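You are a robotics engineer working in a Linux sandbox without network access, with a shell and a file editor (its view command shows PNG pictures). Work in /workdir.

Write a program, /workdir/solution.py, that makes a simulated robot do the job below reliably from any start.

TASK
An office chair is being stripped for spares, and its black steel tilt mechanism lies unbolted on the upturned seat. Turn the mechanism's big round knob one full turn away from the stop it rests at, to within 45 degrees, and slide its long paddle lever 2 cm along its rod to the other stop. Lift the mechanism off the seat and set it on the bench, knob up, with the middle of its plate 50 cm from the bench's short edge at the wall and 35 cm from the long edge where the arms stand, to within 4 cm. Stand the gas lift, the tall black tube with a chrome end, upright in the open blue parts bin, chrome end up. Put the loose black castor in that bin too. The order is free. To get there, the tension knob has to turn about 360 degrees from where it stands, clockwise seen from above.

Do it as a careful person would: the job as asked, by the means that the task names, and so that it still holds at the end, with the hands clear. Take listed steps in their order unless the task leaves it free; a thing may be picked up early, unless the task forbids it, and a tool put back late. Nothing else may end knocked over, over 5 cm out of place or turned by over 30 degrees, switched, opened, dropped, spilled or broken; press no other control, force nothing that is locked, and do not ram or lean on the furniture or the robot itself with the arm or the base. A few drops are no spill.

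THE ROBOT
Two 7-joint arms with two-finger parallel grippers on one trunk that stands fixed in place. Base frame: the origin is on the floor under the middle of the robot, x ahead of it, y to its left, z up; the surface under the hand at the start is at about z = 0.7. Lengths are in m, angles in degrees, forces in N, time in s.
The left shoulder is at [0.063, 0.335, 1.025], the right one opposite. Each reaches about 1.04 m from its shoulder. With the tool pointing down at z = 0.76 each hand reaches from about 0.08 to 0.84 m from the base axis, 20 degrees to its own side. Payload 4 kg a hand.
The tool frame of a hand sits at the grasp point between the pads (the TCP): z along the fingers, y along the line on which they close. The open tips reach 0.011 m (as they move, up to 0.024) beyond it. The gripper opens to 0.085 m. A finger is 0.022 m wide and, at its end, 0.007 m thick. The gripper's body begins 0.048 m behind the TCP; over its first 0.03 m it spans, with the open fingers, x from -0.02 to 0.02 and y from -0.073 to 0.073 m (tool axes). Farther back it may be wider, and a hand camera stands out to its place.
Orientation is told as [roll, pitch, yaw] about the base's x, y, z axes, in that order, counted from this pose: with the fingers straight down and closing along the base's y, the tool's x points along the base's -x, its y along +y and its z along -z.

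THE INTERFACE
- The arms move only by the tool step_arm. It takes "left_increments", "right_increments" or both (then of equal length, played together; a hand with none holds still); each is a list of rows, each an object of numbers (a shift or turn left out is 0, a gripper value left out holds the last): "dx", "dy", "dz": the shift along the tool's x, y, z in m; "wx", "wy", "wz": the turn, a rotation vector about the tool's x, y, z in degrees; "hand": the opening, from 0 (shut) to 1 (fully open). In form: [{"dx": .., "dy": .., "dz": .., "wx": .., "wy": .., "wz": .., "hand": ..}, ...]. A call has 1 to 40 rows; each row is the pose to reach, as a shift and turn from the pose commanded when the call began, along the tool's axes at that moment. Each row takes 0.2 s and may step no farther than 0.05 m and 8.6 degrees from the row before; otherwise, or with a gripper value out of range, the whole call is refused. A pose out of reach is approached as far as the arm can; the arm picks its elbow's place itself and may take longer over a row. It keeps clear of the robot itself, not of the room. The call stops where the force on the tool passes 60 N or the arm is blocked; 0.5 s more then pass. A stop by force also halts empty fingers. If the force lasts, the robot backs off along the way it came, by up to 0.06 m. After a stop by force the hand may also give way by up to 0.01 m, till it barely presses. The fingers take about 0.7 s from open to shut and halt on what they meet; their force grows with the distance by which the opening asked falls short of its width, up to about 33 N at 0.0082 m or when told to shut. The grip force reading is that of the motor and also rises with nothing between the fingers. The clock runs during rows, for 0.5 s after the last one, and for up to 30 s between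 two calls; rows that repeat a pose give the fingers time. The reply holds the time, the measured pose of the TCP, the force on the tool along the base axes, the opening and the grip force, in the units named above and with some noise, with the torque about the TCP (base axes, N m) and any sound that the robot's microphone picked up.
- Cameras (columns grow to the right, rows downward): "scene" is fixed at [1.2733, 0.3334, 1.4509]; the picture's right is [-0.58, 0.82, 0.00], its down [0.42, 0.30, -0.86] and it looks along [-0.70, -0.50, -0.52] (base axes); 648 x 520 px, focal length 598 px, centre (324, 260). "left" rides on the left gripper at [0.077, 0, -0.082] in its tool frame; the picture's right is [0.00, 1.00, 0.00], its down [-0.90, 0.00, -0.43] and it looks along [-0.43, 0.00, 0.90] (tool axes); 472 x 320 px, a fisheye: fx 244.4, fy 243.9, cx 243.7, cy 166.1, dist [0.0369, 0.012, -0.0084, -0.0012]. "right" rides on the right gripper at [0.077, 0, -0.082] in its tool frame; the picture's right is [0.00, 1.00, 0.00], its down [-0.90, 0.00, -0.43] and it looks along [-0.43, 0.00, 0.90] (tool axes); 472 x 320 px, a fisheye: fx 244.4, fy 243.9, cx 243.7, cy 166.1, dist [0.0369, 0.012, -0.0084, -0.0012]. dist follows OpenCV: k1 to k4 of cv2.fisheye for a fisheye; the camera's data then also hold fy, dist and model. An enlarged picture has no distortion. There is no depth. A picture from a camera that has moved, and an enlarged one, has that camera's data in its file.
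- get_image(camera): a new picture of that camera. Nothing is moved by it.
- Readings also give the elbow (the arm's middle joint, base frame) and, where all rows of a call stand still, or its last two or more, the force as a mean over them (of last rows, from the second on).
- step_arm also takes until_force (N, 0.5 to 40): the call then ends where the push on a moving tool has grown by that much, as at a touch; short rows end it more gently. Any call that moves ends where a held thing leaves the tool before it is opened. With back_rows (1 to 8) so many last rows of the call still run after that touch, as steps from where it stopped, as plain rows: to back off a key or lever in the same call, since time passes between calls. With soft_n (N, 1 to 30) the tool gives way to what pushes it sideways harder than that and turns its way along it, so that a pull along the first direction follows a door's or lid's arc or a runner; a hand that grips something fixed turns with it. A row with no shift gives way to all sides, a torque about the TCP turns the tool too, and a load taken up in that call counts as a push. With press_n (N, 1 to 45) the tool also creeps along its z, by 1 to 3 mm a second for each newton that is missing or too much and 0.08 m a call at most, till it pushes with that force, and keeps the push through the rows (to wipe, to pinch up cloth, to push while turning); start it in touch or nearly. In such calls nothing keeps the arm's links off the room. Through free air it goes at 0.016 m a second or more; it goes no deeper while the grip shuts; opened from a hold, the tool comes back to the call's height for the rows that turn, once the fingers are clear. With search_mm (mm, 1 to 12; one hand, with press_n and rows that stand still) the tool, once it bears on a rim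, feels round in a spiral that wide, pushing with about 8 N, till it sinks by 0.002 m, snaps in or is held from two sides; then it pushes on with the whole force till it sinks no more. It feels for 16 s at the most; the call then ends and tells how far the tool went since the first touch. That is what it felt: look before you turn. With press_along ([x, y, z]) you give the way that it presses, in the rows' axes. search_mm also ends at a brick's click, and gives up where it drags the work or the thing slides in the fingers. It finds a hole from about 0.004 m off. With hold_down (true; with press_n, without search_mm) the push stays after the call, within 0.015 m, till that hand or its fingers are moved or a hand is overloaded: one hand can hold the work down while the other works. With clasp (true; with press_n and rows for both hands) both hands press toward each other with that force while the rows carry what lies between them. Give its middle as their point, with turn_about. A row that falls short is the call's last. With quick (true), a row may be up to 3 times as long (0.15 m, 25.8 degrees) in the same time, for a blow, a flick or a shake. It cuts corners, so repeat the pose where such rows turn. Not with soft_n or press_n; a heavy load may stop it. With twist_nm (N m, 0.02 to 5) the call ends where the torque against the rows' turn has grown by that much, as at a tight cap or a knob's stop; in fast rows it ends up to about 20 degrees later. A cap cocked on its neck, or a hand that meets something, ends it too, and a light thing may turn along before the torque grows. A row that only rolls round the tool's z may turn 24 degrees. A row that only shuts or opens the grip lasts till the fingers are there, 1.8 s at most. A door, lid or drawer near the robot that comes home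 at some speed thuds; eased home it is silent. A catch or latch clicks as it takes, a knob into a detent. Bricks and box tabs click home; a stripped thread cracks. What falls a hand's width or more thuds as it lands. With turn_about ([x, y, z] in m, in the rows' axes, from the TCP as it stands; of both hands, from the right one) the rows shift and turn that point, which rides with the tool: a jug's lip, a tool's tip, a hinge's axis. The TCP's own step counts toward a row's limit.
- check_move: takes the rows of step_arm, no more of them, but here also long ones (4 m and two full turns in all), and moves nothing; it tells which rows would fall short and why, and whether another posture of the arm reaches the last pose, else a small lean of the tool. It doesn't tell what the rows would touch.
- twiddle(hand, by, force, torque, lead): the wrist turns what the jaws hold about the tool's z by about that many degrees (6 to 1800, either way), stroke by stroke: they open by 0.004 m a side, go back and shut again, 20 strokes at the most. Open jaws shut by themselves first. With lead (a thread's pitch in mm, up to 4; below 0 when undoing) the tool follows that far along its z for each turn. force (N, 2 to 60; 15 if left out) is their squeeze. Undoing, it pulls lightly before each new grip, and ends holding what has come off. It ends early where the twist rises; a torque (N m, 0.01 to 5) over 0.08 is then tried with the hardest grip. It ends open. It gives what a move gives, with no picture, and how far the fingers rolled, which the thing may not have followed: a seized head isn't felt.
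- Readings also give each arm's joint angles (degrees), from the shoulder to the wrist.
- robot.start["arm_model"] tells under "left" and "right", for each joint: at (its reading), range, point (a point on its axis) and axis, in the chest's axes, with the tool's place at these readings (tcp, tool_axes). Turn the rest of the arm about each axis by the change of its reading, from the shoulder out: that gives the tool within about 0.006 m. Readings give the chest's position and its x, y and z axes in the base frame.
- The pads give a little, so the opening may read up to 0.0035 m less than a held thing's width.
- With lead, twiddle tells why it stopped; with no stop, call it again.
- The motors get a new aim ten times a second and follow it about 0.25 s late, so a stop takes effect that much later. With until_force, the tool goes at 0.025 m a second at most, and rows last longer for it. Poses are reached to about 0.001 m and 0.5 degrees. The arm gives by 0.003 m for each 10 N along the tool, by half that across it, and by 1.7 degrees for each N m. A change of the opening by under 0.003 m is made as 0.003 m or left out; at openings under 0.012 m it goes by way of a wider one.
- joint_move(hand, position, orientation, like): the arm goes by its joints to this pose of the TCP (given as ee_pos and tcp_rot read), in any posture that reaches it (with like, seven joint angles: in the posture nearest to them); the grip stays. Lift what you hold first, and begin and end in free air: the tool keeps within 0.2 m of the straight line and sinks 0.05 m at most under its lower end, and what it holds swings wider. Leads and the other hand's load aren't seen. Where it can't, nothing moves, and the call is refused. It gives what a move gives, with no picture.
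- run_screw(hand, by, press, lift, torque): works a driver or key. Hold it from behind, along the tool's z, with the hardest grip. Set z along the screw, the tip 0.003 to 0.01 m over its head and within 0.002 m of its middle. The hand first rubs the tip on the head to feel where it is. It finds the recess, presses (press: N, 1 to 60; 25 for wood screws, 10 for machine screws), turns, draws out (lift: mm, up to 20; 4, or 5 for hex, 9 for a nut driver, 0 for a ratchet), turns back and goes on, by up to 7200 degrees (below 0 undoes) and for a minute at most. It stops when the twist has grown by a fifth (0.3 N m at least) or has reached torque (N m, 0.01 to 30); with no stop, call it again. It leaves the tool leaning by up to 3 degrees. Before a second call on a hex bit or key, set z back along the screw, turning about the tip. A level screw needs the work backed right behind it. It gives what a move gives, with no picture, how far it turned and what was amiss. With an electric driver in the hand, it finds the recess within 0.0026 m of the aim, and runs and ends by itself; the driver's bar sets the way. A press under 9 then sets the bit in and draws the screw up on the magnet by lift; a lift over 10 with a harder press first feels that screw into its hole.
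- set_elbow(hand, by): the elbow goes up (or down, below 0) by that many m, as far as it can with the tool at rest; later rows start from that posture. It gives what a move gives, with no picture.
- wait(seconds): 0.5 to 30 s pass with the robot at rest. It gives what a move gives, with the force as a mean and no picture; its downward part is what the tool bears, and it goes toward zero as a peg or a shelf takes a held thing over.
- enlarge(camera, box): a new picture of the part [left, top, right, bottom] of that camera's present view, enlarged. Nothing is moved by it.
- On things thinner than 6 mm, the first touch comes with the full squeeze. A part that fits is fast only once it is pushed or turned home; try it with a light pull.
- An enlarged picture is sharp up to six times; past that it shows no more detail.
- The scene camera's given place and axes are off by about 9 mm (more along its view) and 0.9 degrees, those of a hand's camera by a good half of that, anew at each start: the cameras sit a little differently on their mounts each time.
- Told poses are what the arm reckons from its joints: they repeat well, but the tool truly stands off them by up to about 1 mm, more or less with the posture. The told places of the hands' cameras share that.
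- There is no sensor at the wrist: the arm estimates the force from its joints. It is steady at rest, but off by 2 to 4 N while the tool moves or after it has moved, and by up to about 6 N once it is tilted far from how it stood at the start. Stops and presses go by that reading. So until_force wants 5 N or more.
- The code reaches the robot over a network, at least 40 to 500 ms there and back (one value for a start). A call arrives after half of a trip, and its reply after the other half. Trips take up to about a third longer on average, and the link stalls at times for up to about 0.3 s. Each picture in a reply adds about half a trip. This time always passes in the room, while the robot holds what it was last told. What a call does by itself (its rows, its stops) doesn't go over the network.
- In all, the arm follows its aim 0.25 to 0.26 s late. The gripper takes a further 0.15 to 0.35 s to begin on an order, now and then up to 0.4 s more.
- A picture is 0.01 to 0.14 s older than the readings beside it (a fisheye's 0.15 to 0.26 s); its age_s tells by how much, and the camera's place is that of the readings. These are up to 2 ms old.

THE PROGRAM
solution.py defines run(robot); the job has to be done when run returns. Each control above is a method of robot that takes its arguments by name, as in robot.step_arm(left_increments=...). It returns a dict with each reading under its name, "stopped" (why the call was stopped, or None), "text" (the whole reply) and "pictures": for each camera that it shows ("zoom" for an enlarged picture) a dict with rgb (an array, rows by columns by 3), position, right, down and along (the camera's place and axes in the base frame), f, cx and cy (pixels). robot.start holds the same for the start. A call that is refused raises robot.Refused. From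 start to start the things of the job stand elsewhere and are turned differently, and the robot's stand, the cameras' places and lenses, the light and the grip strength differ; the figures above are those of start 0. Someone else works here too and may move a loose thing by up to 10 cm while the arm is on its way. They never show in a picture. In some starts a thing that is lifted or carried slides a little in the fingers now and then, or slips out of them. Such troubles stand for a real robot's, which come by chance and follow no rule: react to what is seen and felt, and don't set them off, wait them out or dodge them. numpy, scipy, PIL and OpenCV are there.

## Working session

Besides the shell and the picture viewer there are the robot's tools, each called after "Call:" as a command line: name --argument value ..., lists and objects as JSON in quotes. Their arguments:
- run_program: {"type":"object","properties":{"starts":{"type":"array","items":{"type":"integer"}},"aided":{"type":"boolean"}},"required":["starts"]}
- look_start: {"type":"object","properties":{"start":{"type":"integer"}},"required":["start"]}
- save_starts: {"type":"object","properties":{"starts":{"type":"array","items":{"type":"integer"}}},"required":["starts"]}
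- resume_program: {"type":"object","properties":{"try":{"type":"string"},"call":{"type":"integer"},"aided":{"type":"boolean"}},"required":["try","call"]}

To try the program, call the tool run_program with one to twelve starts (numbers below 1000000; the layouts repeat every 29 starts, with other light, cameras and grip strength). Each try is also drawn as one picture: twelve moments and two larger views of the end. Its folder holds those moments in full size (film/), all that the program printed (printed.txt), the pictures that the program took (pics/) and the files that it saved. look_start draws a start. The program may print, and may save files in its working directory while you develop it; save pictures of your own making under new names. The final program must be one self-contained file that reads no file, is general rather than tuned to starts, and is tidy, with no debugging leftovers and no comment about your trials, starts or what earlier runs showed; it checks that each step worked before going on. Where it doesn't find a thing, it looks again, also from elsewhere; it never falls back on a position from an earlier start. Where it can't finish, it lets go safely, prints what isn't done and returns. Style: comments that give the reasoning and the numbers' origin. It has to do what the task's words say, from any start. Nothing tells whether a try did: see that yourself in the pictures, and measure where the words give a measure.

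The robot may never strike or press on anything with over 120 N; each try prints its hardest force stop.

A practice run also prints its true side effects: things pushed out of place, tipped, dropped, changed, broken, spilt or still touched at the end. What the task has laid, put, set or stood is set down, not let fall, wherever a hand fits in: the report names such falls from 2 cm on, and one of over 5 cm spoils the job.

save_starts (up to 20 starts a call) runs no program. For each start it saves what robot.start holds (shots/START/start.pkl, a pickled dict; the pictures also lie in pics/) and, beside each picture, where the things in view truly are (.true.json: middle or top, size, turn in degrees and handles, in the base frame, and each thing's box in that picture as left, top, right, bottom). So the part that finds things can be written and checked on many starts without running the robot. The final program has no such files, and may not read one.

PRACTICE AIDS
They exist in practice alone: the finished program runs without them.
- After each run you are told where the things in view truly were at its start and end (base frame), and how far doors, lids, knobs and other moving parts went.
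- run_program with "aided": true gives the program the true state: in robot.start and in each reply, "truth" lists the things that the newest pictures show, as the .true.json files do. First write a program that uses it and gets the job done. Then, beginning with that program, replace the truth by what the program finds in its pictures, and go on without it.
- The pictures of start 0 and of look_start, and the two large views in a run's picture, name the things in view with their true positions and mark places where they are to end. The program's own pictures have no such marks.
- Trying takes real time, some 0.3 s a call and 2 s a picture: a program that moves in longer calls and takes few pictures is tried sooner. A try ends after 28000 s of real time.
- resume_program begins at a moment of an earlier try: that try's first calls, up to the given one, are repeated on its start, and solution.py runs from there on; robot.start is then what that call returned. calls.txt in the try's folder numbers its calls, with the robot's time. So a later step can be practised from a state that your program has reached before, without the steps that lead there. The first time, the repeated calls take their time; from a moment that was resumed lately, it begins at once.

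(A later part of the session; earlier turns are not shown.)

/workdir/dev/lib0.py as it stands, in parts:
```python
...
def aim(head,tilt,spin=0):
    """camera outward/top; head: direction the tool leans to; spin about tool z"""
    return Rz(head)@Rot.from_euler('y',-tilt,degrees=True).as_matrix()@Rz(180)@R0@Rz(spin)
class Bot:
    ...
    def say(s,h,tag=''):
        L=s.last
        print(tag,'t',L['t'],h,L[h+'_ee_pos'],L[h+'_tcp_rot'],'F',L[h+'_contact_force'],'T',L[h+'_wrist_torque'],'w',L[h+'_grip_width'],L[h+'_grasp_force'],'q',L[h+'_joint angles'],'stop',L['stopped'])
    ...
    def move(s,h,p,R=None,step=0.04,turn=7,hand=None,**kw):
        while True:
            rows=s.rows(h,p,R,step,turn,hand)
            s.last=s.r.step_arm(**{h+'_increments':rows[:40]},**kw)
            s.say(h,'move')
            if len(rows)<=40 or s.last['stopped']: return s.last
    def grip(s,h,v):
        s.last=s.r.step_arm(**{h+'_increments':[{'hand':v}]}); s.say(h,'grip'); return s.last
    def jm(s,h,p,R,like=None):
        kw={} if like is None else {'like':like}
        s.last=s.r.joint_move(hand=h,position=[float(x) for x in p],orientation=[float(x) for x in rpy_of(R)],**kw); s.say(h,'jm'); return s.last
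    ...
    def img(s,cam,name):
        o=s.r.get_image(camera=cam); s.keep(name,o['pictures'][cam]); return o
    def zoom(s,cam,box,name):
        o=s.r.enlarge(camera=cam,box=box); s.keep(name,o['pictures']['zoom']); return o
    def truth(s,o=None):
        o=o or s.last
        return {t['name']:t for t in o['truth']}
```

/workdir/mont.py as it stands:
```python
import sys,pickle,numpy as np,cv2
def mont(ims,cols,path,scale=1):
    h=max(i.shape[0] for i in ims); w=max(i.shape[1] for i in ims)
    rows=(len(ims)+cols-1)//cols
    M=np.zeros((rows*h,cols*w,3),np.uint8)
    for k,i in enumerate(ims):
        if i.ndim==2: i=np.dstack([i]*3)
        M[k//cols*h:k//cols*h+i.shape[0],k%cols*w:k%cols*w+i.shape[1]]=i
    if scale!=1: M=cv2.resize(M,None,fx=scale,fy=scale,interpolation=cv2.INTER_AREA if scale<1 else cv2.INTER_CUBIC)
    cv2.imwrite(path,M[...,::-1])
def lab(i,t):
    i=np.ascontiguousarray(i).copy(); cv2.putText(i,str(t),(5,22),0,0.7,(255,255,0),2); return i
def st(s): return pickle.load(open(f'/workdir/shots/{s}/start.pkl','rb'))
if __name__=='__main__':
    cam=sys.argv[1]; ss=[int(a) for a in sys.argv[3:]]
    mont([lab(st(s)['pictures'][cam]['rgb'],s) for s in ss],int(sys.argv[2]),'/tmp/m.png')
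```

Call:
run_program --starts '[0]' --aided true

```text
start 0: the program ran to its end; ended at 23 s after 17 calls; force stops 0; side effects: none; picture: runs/004_start0/film.png
truly, at the start (base frame, m): tension knob middle [0.874, -0.172, 0.823], turned to 0.0 degrees (shut 0.0, open 720.0); tilt lock lever middle [0.676, -0.262, 0.776], slid to 0.0 (shut 0.0, open 0.02); tilt mechanism middle [0.874, -0.227, 0.792], turned -90.0 degrees; assembly bench top [0.638, 0.15, 0.7], turned -90.0 degrees; spare gas lift middle [0.389, -0.407, 0.872], turned 117.0 degrees; blue parts bin middle [0.376, -0.154, 0.762], turned -84.0 degrees; spare castor middle [0.406, 0.103, 0.727], turned -90.0 degrees; valve button of the spare gas lift middle [0.389, -0.407, 1.049], slid to -0.0 (shut 0.0, open 0.003)
truly, at the end (base frame, m): tension knob middle [0.874, -0.172, 0.823], turned to 0.0 degrees (shut 0.0, open 720.0); tilt lock lever middle [0.676, -0.262, 0.776], slid to 0.0 (shut 0.0, open 0.02); tilt mechanism middle [0.874, -0.227, 0.792], turned -90.0 degrees; assembly bench top [0.638, 0.15, 0.7], turned -90.0 degrees; spare gas lift middle [0.389, -0.407, 0.872], turned 117.0 degrees; blue parts bin middle [0.376, -0.154, 0.762], turned -84.0 degrees; spare castor middle [0.406, 0.103, 0.727], turned -90.0 degrees; spare castor wheel middle [0.438, 0.1, 0.727], turned to 0.0 degrees (shut 0.0, open 360.0); plate screw middle [0.765, -0.169, 0.75], turned -62.0 degrees; armrest screw middle [0.697, -0.267, 0.75], turned -62.0 degrees; chair seat middle [0.882, -0.241, 0.728], turned -62.0 degrees; armrest screw middle [0.751, -0.369, 0.75], turned -62.0 degrees; plate screw middle [0.89, -0.102, 0.75], turned -62.0 degrees; plate screw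 middle [0.986, -0.283, 0.75], turned -62.0 degrees; corner screw middle [0.818, -0.468, 0.75], turned -62.0 degrees; armrest screw middle [1.013, -0.107, 0.75], turned -62.0 degrees
truly, parts that move: tension knob turns from 0 (shut) to 720 (open) degrees: 0 at the start, 0 to 0 on the way, 0 at the end; tilt lock lever slides from 0 (shut) to 20 (open) mm: 0 at the start, 0 to 0 on the way, 0 at the end; valve button of the spare gas lift slides from 0 (shut) to 3 (open) mm: -0 at the start, -0 to -0 on the way, -0 at the end; spare castor wheel turns from 0 (shut) to 360 (open) degrees: 0 at the start, 0 to 0 on the way, 0 at the end
 clear posture reaches the last pose from here)', 'truth': [{'name': 'tension knob', 'centre': [0.874, -0.172, 0.823], 'handles': [[0.874, -0.172, 0.822]], 'moves': 'turns', 'axis': [0.02, -0.01, -1.0], 'pivot': [0.874, -0.172, 0.798], 'now': 0.0, 'shut_open': [0.0, 720.0]}, {'name': 'tilt lock lever', 'centre': [0.676, -0.262, 0.776], 'handles': [[0.642, -0.272, 0.775]], 'moves': 'slides', 'axis': [-1.0, 0.01, -0.02], 'now': 0.0, 'shut_open': [0.0, 0.02]}, {'name': 'tilt mechanism', 'centre': [0.874, -0.227, 0.792], 'size': [0.24, 0.174, 0.066], 'yaw': -90.0, 'tilt': 1, 'foot_top_z': [0.756, 0.828]}, {'name': 'assembly bench', 'top': [0.638, 0.15, 0.7], 'size': [1.26, 0.735], 'yaw': -90.0}, {'name': 'spare gas lift', 'centre': [0.389, -0.407, 0.872], 'size': [0.05, 0.05, 0.345], 'yaw': 117.0, 'tilt': 0, 'foot_top_z': [0.7, 1.045]}, {'name': 'blue parts bin', 'centre': [0.376, -0.154, 0.762], 'size': [0.15, 0.235, 0.125], 'yaw': -84.0, 'tilt': 0, 'foot_top_z': [0.7, 0.825], 'handles': [[0.262, -0.166, 0.765]]}, {'name': 'spare castor', 'centre': [0.406, 0.103, 0.727], 'size': [0.063, 0.042, 0.057], 'yaw': -90.0, 'tilt': 90, 'foot_top_z':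 [0.706, 0.748]}, {'name': 'spare castor wheel', 'centre': [0.438, 0.1, 0.727], 'moves': 'turns', 'axis': [0.0, 0.0, 1.0], 'pivot': [0.438, 0.1, 0.727], 'now': 0.0, 'shut_open': [0.0, 360.0]}, {'name': 'plate screw', 'centre': [0.765, -0.169, 0.75], 'size': [0.013, 0.013, 0.02], 'yaw': -62.0, 'tilt': 0, 'foot_top_z': [0.74, 0.76]}, {'name': 'armrest screw', 'centre': [0.697, -0.267, 0.75], 'size': [0.013, 0.013, 0.02], 'yaw': -62.0, 'tilt': 0, 'foot_top_z': [0.74, 0.76]}, {'name': 'chair seat', 'centre': [0.882, -0.241, 0.728], 'size': [0.468, 0.436, 0.056], 'yaw': -62.0, 'tilt': 0, 'foot_top_z': [0.7, 0.756]}, {'name': 'armrest screw', 'centre': [0.751, -0.369, 0.75], 'size': [0.014, 0.013, 0.02], 'yaw': -62.0, 'tilt': 0, 'foot_top_z': [0.74, 0.76]}, {'name': 'plate screw', 'centre': [0.89, -0.102, 0.75], 'size': [0.014, 0.013, 0.02], 'yaw': -62.0, 'tilt': 0, 'foot_top_z': [0.74, 0.76]}, {'name': 'plate screw', 'centre': [0.986, -0.283, 0.75], 'size': [0.014, 0.013, 0.02], 'yaw': -62.0, 'tilt': 0, 'foot_top_z': [0.74, 0.76]}, {'name': 'corner screw', 'centre': [0.818, -0.468, 0.75], 'size': [0.013, 0.014, 0.02], 'yaw': -62.0, 'tilt': 0, 'foot_top_z': [0.74, 0.76]}, {'name': 'armrest screw', 'centre': [1.013, -0.107, 0.75], 'size': [0.013, 0.014, 0.02], 'yaw': -62.0, 'tilt': 0, 'foot_top_z': [0.74, 0.76]}], 'pictures': {}}
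```

```bash
cd /workdir/runs/004_start0; ls . pics film; cut -c1-420 printed.txt | head -120; cat calls.txt
```

```text
.:
calls.txt
film
film.png
l0.pkl
l1.pkl
l2.pkl
m0.pkl
m1.pkl
m2.pkl
m3.pkl
pics
printed.txt
s1.pkl
s2.pkl
s3.pkl
solution.py

film:
00_0s.png
01_0s.png
02_8s.png
03_8s.png
04_8s.png
05_13s.png
06_13s.png
07_20s.png
08_20s.png
09_20s.png
10_23s.png
11_23s.png

pics:
000_left.json
000_left.png
000_right.json
000_right.png
000_scene.json
000_scene.png
004_right.json
004_right.png
005_zoom.json
005_zoom.png
007_right.json
007_right.png
008_zoom.json
008_zoom.png
010_zoom.json
010_zoom.png
011_zoom.json
011_zoom.png
012_zoom.json
012_zoom.png
016_left.json
016_left.png
018_left.json
018_left.png
019_zoom.json
019_zoom.png
<class 'list'> [{'name': 'tension knob', 'centre': [0.874, -0.172, 0.823], 'handles': [[0.874, -0.172, 0.822]], 'moves': 'turns', 'axis': [0.02, -0.01, -1.0], 'pivot': [0.874, -0.172, 0.798], 'now': 0.0, 'shut_open': [0.0, 720.0]}, {'name': 'tilt lock lever', 'centre': [0.676, -0.262, 0.776], 'handles': [[0.642, -0.272, 0.775]], 'moves': 'slides', 'axis': [-1.0, 0.01, -0.02], 'now': 0.0, 'shut_open': [0.0, 0.02]}, {'
['Refused', '__class__', '__delattr__', '__dict__', '__dir__', '__doc__', '__eq__', '__firstlineno__', '__format__', '__ge__', '__getattr__', '__getattribute__', '__getstate__', '__gt__', '__hash__', '__init__', '__init_subclass__', '__le__', '__lt__', '__module__', '__ne__', '__new__', '__reduce__', '__reduce_ex__', '__repr__', '__setattr__', '__sizeof__', '__static_attributes__', '__str__', '__subclasshook__', '__w
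jm t 8.0 right [0.62, -0.2277, 1.1003] [-0.1, 30.0, -179.9] F [-0.3, 0.1, -1.6] T [-0.11, -0.04, 0.04] w 0.0852 0.1 q [50.0, 18.7, 50.4, 87.6, -15.6, 50.6, 2.0] stop None
t: 8.0
left_ee_pos: [0.3657, 0.0882, 1.1737]
left_tcp_rot: [0.0, 0.0, 0.0]
left_contact_force: [-0.3, 0.6, 0.9]
left_wrist_torque: [-0.1, -0.1, -0.1]
left_grip_width: 0.0852
left_grasp_force: 0.0
left_joint angles: [33.1, 11.0, -6.6, 70.8, 1.3, 98.3, 140.5]
left_elbow: [0.1298, 0.2908, 1.4379]
right_ee_pos: [0.62, -0.2277, 1.1003]
right_tcp_rot: [-0.1, 30.0, -179.9]
right_contact_force: [-0.3, 0.1, -1.6]
right_wrist_torque: [-0.11, -0.04, 0.04]
right_grip_width: 0.0852
right_grasp_force: 0.1
right_joint angles: [50.0, 18.7, 50.4, 87.6, -15.6, 50.6, 2.0]
right_elbow: [0.155, -0.2279, 1.422]
chest position: [-0.0, 0.0001, 1.0247]
chest axes: [[1.0, 0.0, 0.0], [0.0, 1.0, 0.0], [0.0, 0.0, 1.0]] [] 7.707692861557007
move t 9.8 right [0.8007, -0.2277, 0.9791] [-0.1, 29.8, 179.6] F [-1.2, -1.7, -0.2] T [0.15, -0.14, 0.16] w 0.0852 0.0 q [26.5, 46.9, 37.6, 61.9, -31.2, 49.6, 8.2] stop None
t: 9.8
left_ee_pos: [0.3656, 0.0883, 1.1738]
left_tcp_rot: [0.0, -0.1, 0.0]
left_contact_force: [-0.8, 1.6, 1.3]
left_wrist_torque: [-0.31, -0.13, -0.13]
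left_grip_width: 0.0852
left_grasp_force: 0.0
left_joint angles: [33.1, 11.0, -6.6, 70.8, 1.3, 98.2, 140.5]
left_elbow: [0.1298, 0.2908, 1.4379]
right_ee_pos: [0.8007, -0.2277, 0.9791]
right_tcp_rot: [-0.1, 29.8, 179.6]
right_contact_force: [-1.2, -1.7, -0.2]
right_wrist_torque: [0.15, -0.14, 0.16]
right_grip_width: 0.0852
right_grasp_force: 0.0
right_joint angles: [26.5, 46.9, 37.6, 61.9, -31.2, 49.6, 8.2]
right_elbow: [0.3401, -0.1981, 1.31]
right joints allow a turn about the tool's z of: [200.0, -210.0]
chest position: [-0.0, 0.0001, 1.0247]
chest axes: [[1.0, 0.0, 0.0], [0.0, 1.0, 0.0], [0.0, 0.0, 1.0]] [] 2.164950370788574
1.5372741222381592
0.9110434055328369
{'position': array([ 0.8248, -0.2284,  1.087 ]), 'right': array([-0.007 , -1.    , -0.0017]), 'down': array([-0.9971,  0.0072, -0.0749]), 'along': array([ 0.0749,  0.0012, -0.9972]), 'f': 394.0, 'cx': 244.3, 'cy': 294.3, 'age_s': 0.176, 'rgb': (472, 472, 3)}
move t 11.3 right [0.869, -0.2266, 0.9208] [0.4, 45.1, -179.5] F [-0.3, 0.0, -0.1] T [-0.11, -0.08, -0.02] w 0.0852 0.1 q [23.5, 52.3, 28.4, 69.6, -38.1, 19.5, 17.4] stop None
move t 12.8 right [0.8003, -0.2268, 1.0007] [-0.4, 45.2, 179.6] F [-0.1, -1.1, 0.4] T [-0.04, -0.16, 0.03] w 0.0852 0.1 q [30.4, 39.3, 34.1, 81.6, -36.5, 21.7, 17.3] stop None
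{'position': array([1.2733, 0.3334, 1.4509]), 'right': array([-0.5781,  0.8159,  0.    ]), 'down': array([ 0.4203,  0.2978, -0.8571]), 'along': array([-0.6994, -0.4956, -0.5151]), 'f': 1555.4, 'cx': 672.4, 'cy': -156.0, 'age_s': 0.091, 'rgb': (520, 648, 3)}
jm t 19.8 left [0.4495, 0.4499, 1.1497] [0.1, 0.0, 179.9] F [-0.2, -0.8, 0.5] T [0.17, -0.28, -0.05] w 0.0852 0.0 q [-3.2, 12.9, 19.3, 73.2, -4.3, 94.6, 21.8] stop None
move t 23.0 left [0.4009, 0.0999, 0.8491] [0.0, 0.0, 179.8] F [-0.5, 1.3, -0.2] T [-0.25, -0.16, 0.02] w 0.0852 0.0 q [35.7, 28.7, 2.6, 109.6, -1.9, 41.7, -31.9] stop None
{'stopped': None, 'text': 'left hand would fall short: row 1 (row 1: joint 4 at its end (1 is at the shoulder); short by 0.155 m and 0.0 degrees; no clear posture reaches the last pose from here)', 'left hand would fall short': 'row 1 (row 1: joint 4 at its end (1 is at the shoulder); short by 0.155 m and 0.0 degrees; no clear posture reaches the last pose from here)', 'truth': [{'name': 'tension knob', 'centre': [0.
1 8.0 s joint_move
2 9.8 s step_arm
3 9.8 s get_image
4 9.9 s enlarge
5 11.3 s step_arm
6 11.3 s get_image
7 11.4 s enlarge
8 12.8 s step_arm
9 12.8 s enlarge
10 12.9 s enlarge
11 13.0 s enlarge
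12 19.8 s joint_move
13 19.9 s get_image
14 23.0 s step_arm
15 23.1 s get_image
16 23.2 s enlarge
17 23.3 s check_move
```

View /workdir/runs/004_start0/film.png

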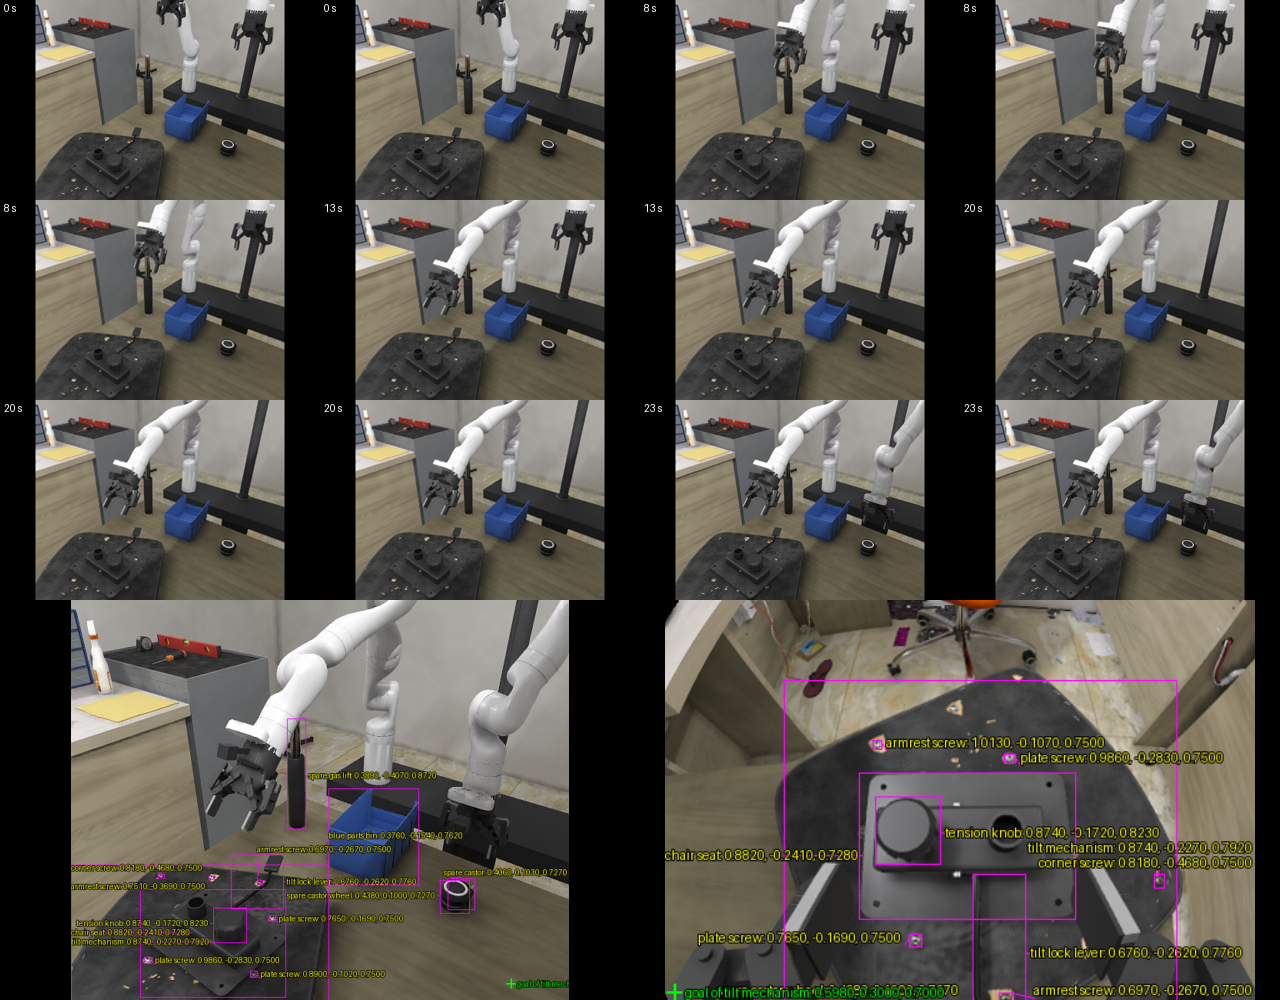

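```bash
cd /workdir; cat > showp.py <<'E'
import sys,pickle
from mont import *
d=sys.argv[1]; cols=int(sys.argv[2]); g=float(sys.argv[3])
ims=[]
for n in sys.argv[4:]:
    i=pickle.load(open(f'{d}/{n}.pkl','rb'))['rgb']
    i=(255*(i/255.)**g).astype(np.uint8)
    ims.append(lab(i,n))
mont(ims,cols,'/tmp/m.png')
E
python3 showp.py runs/004_start0 3 0.7 m0 m1 m3 s1 s2 s3 l0 l1 l2
```

```text
(no output)
```

View /tmp/m.png

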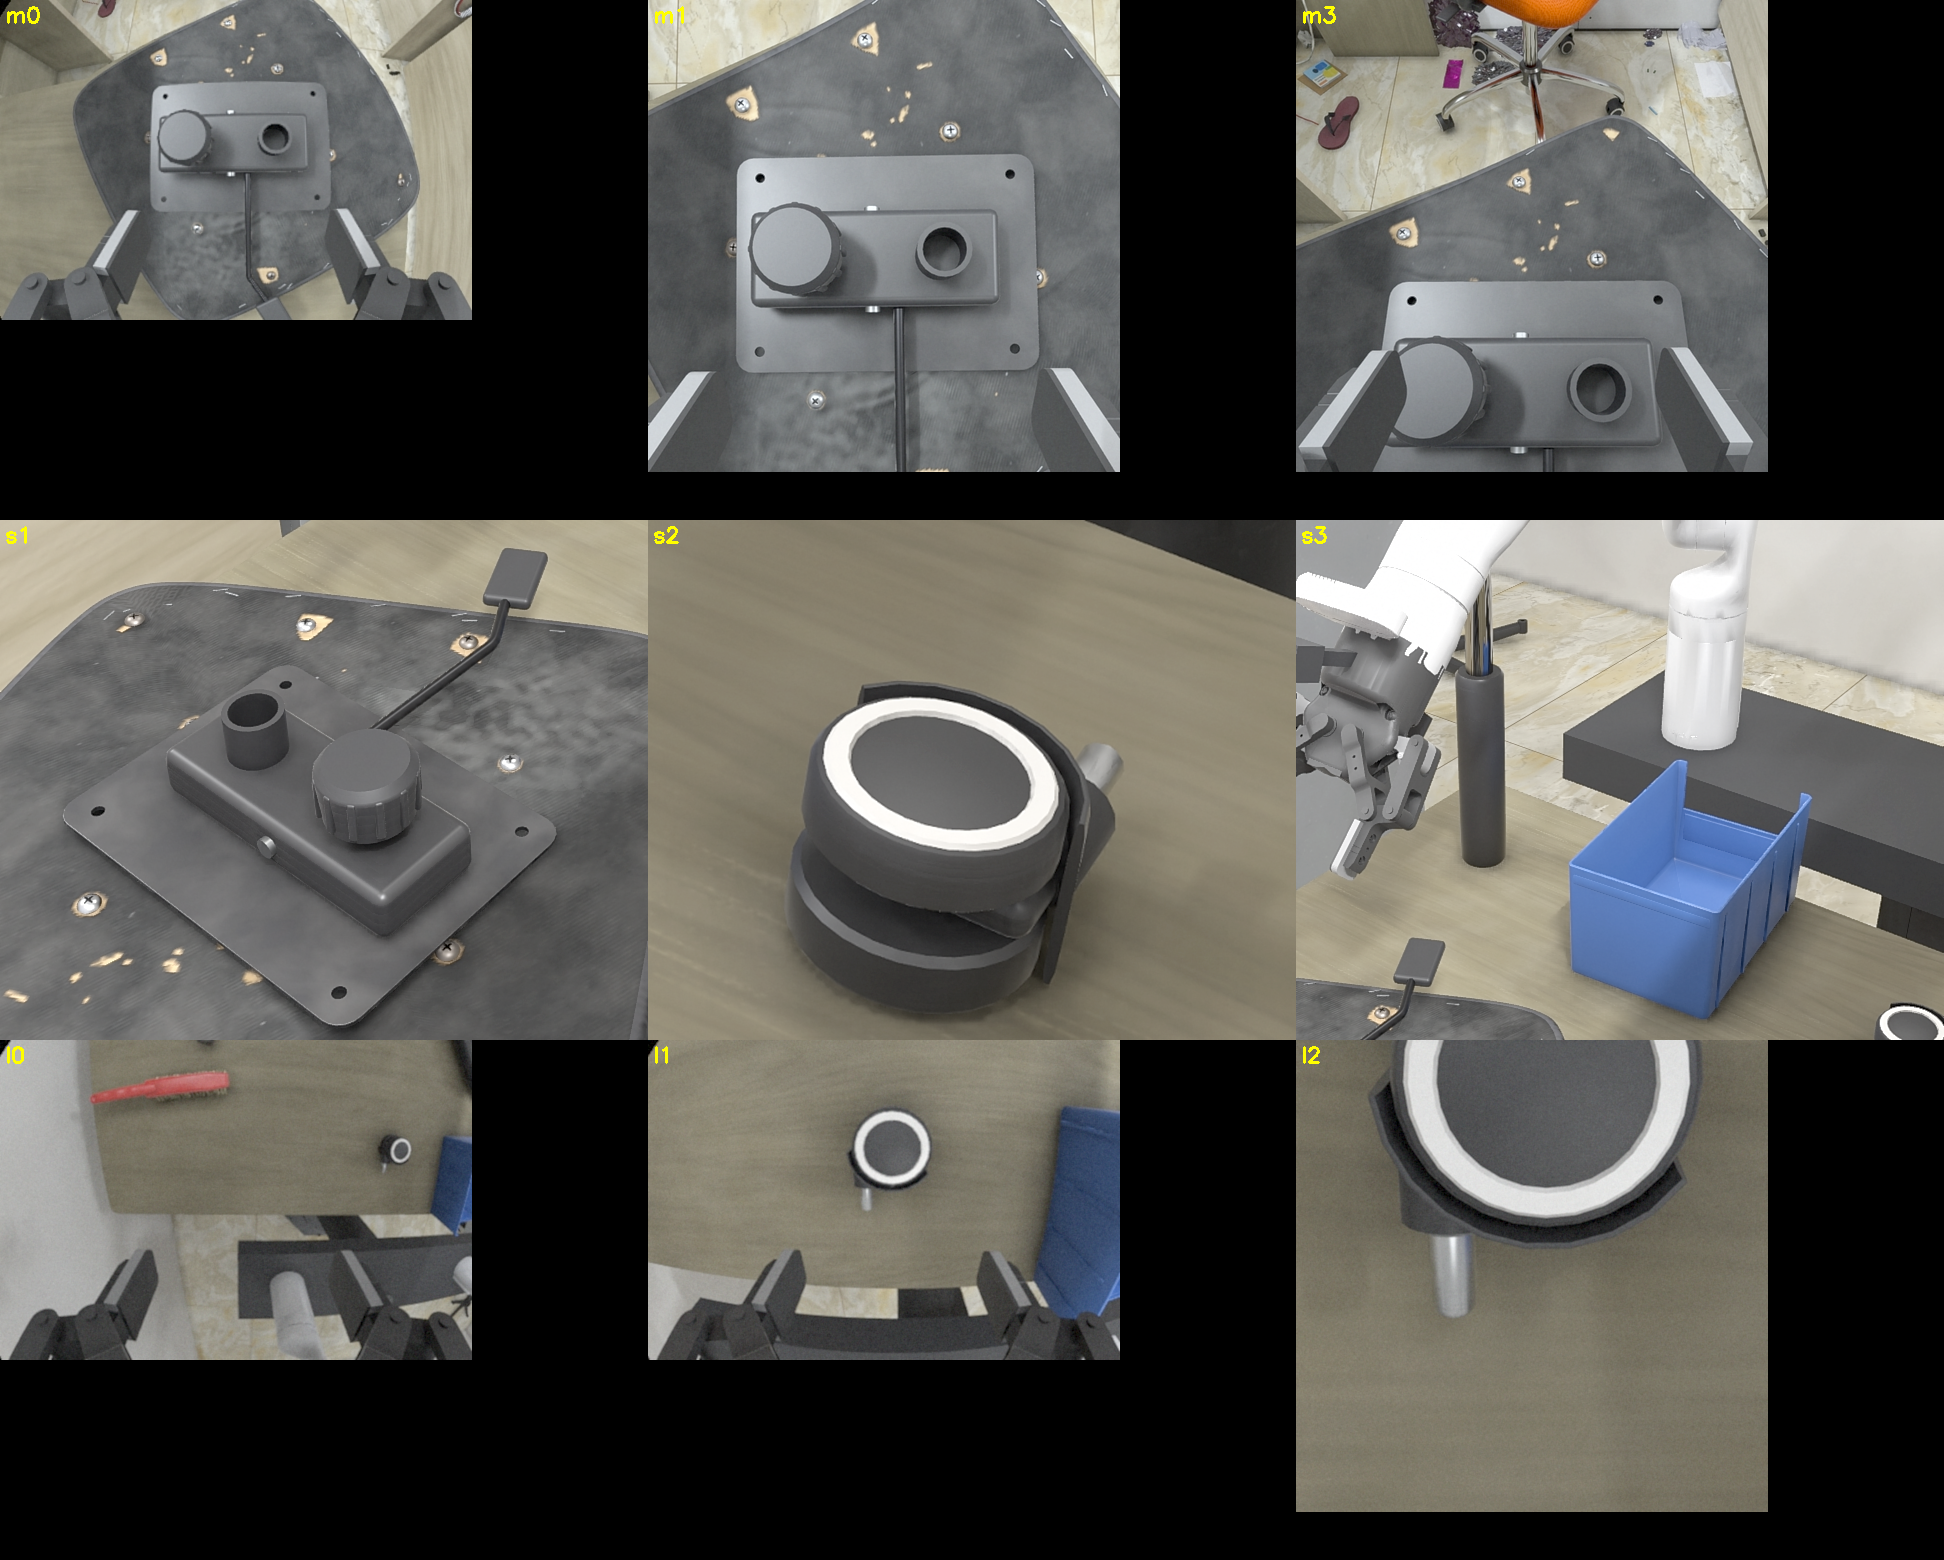

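```bash
cd /workdir; cat > dev/cam.py <<'E'
import numpy as np, cv2, pickle
def project(pic,P):
    P=np.asarray(P,float); d=P-np.asarray(pic['position'])
    x,y,z=d@np.asarray(pic['right']),d@np.asarray(pic['down']),d@np.asarray(pic['along'])
    if pic.get('model')=='fisheye':
        r=np.hypot(x,y)+1e-12; t=np.arctan2(r,z); k=pic['dist']; t2=t*t
        s=t*(1+t2*(k[0]+t2*(k[1]+t2*(k[2]+t2*k[3]))))/r
    else: s=1/np.maximum(z,1e-6)
    return np.stack([pic['cx']+pic['f']*x*s,pic['cy']+pic.get('fy',pic['f'])*y*s],-1)
def rays(pic,uv):
    uv=np.asarray(uv,float); x=(uv[...,0]-pic['cx'])/pic['f']; y=(uv[...,1]-pic['cy'])/pic.get('fy',pic['f'])
    if pic.get('model')=='fisheye':
        r=np.hypot(x,y)+1e-12; t=r.copy(); k=pic['dist']
        for _ in range(8):
            t2=t*t; t=r/(1+t2*(k[0]+t2*(k[1]+t2*(k[2]+t2*k[3]))))
        x,y,z=x/r*np.sin(t),y/r*np.sin(t),np.cos(t)
    else: z=np.ones_like(x)
    d=x[...,None]*np.asarray(pic['right'])+y[...,None]*np.asarray(pic['down'])+z[...,None]*np.asarray(pic['along'])
    return d/np.linalg.norm(d,axis=-1,keepdims=True)
def onplane(pic,uv,z):
    d=rays(pic,uv); c=np.asarray(pic['position']); return c+d*((z-c[2])/d[...,2])[...,None]
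def tri(obs):
    A=np.zeros((3,3)); b=np.zeros(3)
    for pic,uv in obs:
        d=rays(pic,uv); M=np.eye(3)-np.outer(d,d); A+=M; b+=M@pic['position']
    return np.linalg.solve(A,b)
def L(p): return pickle.load(open(p,'rb'))
E
cat > /tmp/a.py <<'E'
import sys; sys.path.insert(0,'/workdir/dev')
from cam import *
np.set_printoptions(precision=4,suppress=True)
d='/workdir/runs/004_start0/'
m1,m3,s1=L(d+'m1.pkl'),L(d+'m3.pkl'),L(d+'s1.pkl')
print('hole far left',tri([(m1,[760-648,178]),(m3,[1411-1296,300])]),tri([(m1,[760-648,178]),(s1,[339,992-520])]))
print('hole far right',tri([(m1,[1010-648,174]),(m3,[1658-1296,299])]),tri([(m1,[1010-648,174]),(s1,[98,811-520])]))
print('socket top',tri([(m1,[944-648,252]),(m3,[1601-1296,391])]),tri([(m1,[944-648,252]),(s1,[253,711-520])]))
print('knob top',tri([(m1,[792-648,249]),(s1,[367,760-520])]))
print('paddle',onplane(s1,[[503,549-520],[547,551-520],[483,600-520],[529,605-520]],0.778))
print('rod',onplane(s1,[[378,726-520],[494,640-520],[504,603-520]],0.778))
E
python3 /tmp/a.py
cat > dev/e2.py <<'E'
def run(robot):
    b=Bot(robot)
    T=b.truth(); m=np.array(T['tilt mechanism']['centre']); k=np.array(T['tension knob']['centre'])
    def tr(tag):
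        T=b.truth(); print(tag,{n:(T[n]['centre'],T[n].get('yaw'),T[n].get('tilt'),T[n].get('now')) for n in ['tilt mechanism','tension knob','tilt lock lever'] if n in T})
    R=aim(0,45)
    b.jm('right',[0.62,-0.227,1.10],aim(0,30))
    g=np.array([k[0]-0.004,k[1],0.826])
    b.move('right',g-R[:,2]*0.08,R)
    b.img('right','a0')
    b.move('right',g,R,step=0.01)
    b.img('right','a1'); b.zoom('scene',[80,320,300,520],'s1')
    b.grip('right',0); tr('gripped')
    b.last=robot.wait(seconds=1); b.say('right','wait')
    for dz in [0.01,0.02,0.03,0.06]:
        b.move('right',g+[0,0,dz],R,step=0.004); b.last=robot.wait(seconds=1); b.say('right','wait'); tr(dz)
    b.img('right','a2'); b.zoom('scene',[80,280,344,520],'s2')
    b.last=robot.wait(seconds=10); b.say('right','wait'); tr('10s')
    b.move('right',g,R,step=0.004); tr('down')
    b.grip('right',1); tr('open')
    b.move('right',g-R[:,2]*0.08,R)
    g=np.array([k[0]-0.006,m[1]-0.05,0.824])
    b.move('right',g-R[:,2]*0.08,R,hand=0.7)
    b.move('right',g,R,step=0.01)
    b.img('right','a3'); b.zoom('scene',[80,320,300,520],'s3')
    b.grip('right',0); tr('gripped')
    b.last=robot.wait(seconds=1); b.say('right','wait')
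    for dz in [0.01,0.02,0.03,0.06]:
        b.move('right',g+[0,0,dz],R,step=0.004); b.last=robot.wait(seconds=1); b.say('right','wait'); tr(dz)
    b.img('right','a4'); b.zoom('scene',[80,280,344,520],'s4')
    b.last=robot.wait(seconds=10); b.say('right','wait'); tr('10s')
    b.move('right',g,R,step=0.004); tr('down')
    b.grip('right',0.7); tr('open')
    b.move('right',g-R[:,2]*0.08,R)
E
cat dev/lib0.py dev/e2.py > solution.py
```

```text
hole far left [ 0.9421 -0.1228  0.7788] [ 0.9484 -0.1127  0.7563]
hole far right [ 0.9409 -0.3207  0.7872] [ 0.9451 -0.3213  0.7606]
socket top [ 0.8698 -0.2612  0.8417] [ 0.8702 -0.2598  0.8122]
knob top [ 0.8713 -0.1597  0.8306]
paddle [[ 0.6338 -0.2653  0.778 ]
 [ 0.6177 -0.2387  0.778 ]
 [ 0.6838 -0.24    0.778 ]
 [ 0.6699 -0.2115  0.778 ]]
rod [[ 0.8098 -0.2134  0.778 ]
 [ 0.71   -0.2075  0.778 ]
 [ 0.678  -0.2265  0.778 ]]
```

Call:
run_program --starts '[0]' --aided true

```text
start 0: the program ran to its end; ended at 86 s after 42 calls; force stops 0; side effects: tilt plate was dragged, not carried; picture: runs/005_start0/film.png
truly, at the start (base frame, m): tension knob middle [0.874, -0.172, 0.823], turned to 0.0 degrees (shut 0.0, open 720.0); tilt lock lever middle [0.676, -0.262, 0.776], slid to 0.0 (shut 0.0, open 0.02); tilt mechanism middle [0.874, -0.227, 0.792], turned -90.0 degrees; assembly bench top [0.638, 0.15, 0.7], turned -90.0 degrees; spare gas lift middle [0.389, -0.407, 0.872], turned 117.0 degrees; blue parts bin middle [0.376, -0.154, 0.762], turned -84.0 degrees; spare castor middle [0.406, 0.103, 0.727], turned -90.0 degrees; valve button of the spare gas lift middle [0.389, -0.407, 1.049], slid to -0.0 (shut 0.0, open 0.003)
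truly, at the end (base frame, m): tension knob middle [0.876, -0.183, 0.821], turned to 0.1 degrees (shut 0.0, open 720.0); tilt lock lever middle [0.672, -0.263, 0.78], slid to 0.0 (shut 0.0, open 0.02); tilt mechanism middle [0.873, -0.238, 0.791], turned -93.0 degrees; assembly bench top [0.638, 0.15, 0.7], turned -90.0 degrees; spare gas lift middle [0.389, -0.407, 0.872], turned 117.0 degrees; blue parts bin middle [0.376, -0.154, 0.762], turned -84.0 degrees; spare castor middle [0.406, 0.103, 0.727], turned -90.0 degrees; armrest screw middle [0.751, -0.369, 0.75], turned -62.0 degrees; chair seat middle [0.882, -0.241, 0.728], turned -62.0 degrees; armrest screw middle [0.697, -0.267, 0.75], turned -62.0 degrees; plate screw middle [0.765, -0.169, 0.75], turned -62.0 degrees; plate screw middle [0.986, -0.284, 0.75], turned -62.0 degrees; corner screw middle [0.818, -0.468, 0.75], turned -62.0 degrees; plate screw middle [0.89, -0.102, 0.75], turned -62.0 degrees; armrest screw middle [1.013, -0.107, 0.75], turned -62.0 degrees; armrest screw middle [1.069, -0.213, 0.75], turned -62.0 degrees
truly, parts that move: tension knob turns from 0 (shut) to 720 (open) degrees: 0 at the start, 0 to 1 on the way, 0.1 at the end; tilt lock lever slides from 0 (shut) to 20 (open) mm: 0 at the start, 0 to 0 on the way, 0 at the end; valve button of the spare gas lift slides from 0 (shut) to 3 (open) mm: -0 at the start, -0 to -0 on the way, -0 at the end
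 t 63.7 right [0.8632, -0.278, 0.8273] [0.7, 43.3, -179.9] F [-0.5, -1.3, -4.8] T [-0.05, -0.2, -0.03] w 0.0356 33.0 q [11.2, 57.1, 11.8, 73.5, -26.6, 7.7, 16.3] stop stopped in row 9 (right hand): the arm was blocked; the commanded pose is now the measured one
wait t 65.2 right [0.8623, -0.2784, 0.8274] [0.8, 43.3, -179.9] F [-0.4, 1.2, -2.7] T [-0.09, -0.43, 0.52] w 0.0356 32.9 q [11.3, 57.0, 12.0, 73.7, -26.7, 7.6, 16.2] stop None
0.03 {'tilt mechanism': ([0.869, -0.24, 0.791], -94.0, 1, None), 'tension knob': ([0.872, -0.185, 0.821], None, None, 0.1), 'tilt lock lever': ([0.668, -0.263, 0.78], None, None, 0.0)}
move t 69.3 right [0.8584, -0.2805, 0.828] [0.7, 41.5, -179.8] F [-0.6, -0.4, -6.2] T [0.22, -0.23, -0.1] w 0.0356 33.2 q [11.5, 56.7, 13.0, 72.8, -25.7, 10.9, 15.1] stop stopped in row 15 (right hand): the arm was blocked; the commanded pose is now the measured one
wait t 70.9 right [0.8576, -0.2805, 0.8284] [0.8, 41.2, -179.9] F [0.9, -0.6, -4.1] T [0.01, -0.26, 0.16] w 0.0356 33.2 q [11.8, 56.7, 13.4, 72.7, -25.8, 11.3, 14.8] stop None
0.06 {'tilt mechanism': ([0.864, -0.242, 0.791], -95.0, 1, None), 'tension knob': ([0.87, -0.187, 0.821], None, None, 0.1), 'tilt lock lever': ([0.663, -0.259, 0.78], None, None, 0.0)}
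wait t 81.6 right [0.8568, -0.2806, 0.8286] [0.8, 41.1, -179.6] F [-1.1, -2.5, -1.7] T [0.04, -0.22, -0.22] w 0.0356 33.1 q [11.5, 56.5, 13.1, 72.8, -25.7, 11.4, 15.2] stop None
10s {'tilt mechanism': ([0.864, -0.242, 0.791], -96.0, 1, None), 'tension knob': ([0.869, -0.187, 0.821], None, None, 0.1), 'tilt lock lever': ([0.662, -0.258, 0.78], None, None, 0.0)}
move t 83.0 right [0.867, -0.2767, 0.8282] [0.7, 45.2, -179.2] F [-4.5, -3.6, 2.7] T [0.1, -0.08, 0.58] w 0.0356 32.7 q [9.8, 57.2, 9.2, 74.3, -25.3, 4.4, 17.0] stop None
down {'tilt mechanism': ([0.873, -0.238, 0.791], -93.0, 1, None), 'tension knob': ([0.876, -0.183, 0.821], None, None, 0.1), 'tilt lock lever': ([0.672, -0.263, 0.78], None, None, 0.0)}
grip t 85.2 right [0.8671, -0.2766, 0.8283] [0.9, 45.2, -179.0] F [-0.7, -2.7, 0.0] T [0.28, -0.1, 0.12] w 0.0596 0.2 q [9.9, 57.1, 9.3, 74.3, -25.2, 4.4, 17.0] stop None
open {'tilt mechanism': ([0.873, -0.238, 0.791], -93.0, 1, None), 'tension knob': ([0.876, -0.183, 0.821], None, None, 0.1), 'tilt lock lever': ([0.672, -0.263, 0.78], None, None, 0.0)}
move t 86.3 right [0.8121, -0.2769, 0.8777] [-0.4, 45.0, 179.2] F [0.3, -0.3, -0.1] T [0.03, 0.0, -0.07] w 0.0596 0.2 q [10.6, 47.0, 8.6, 86.6, -25.0, 2.2, 16.6] stop None
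```

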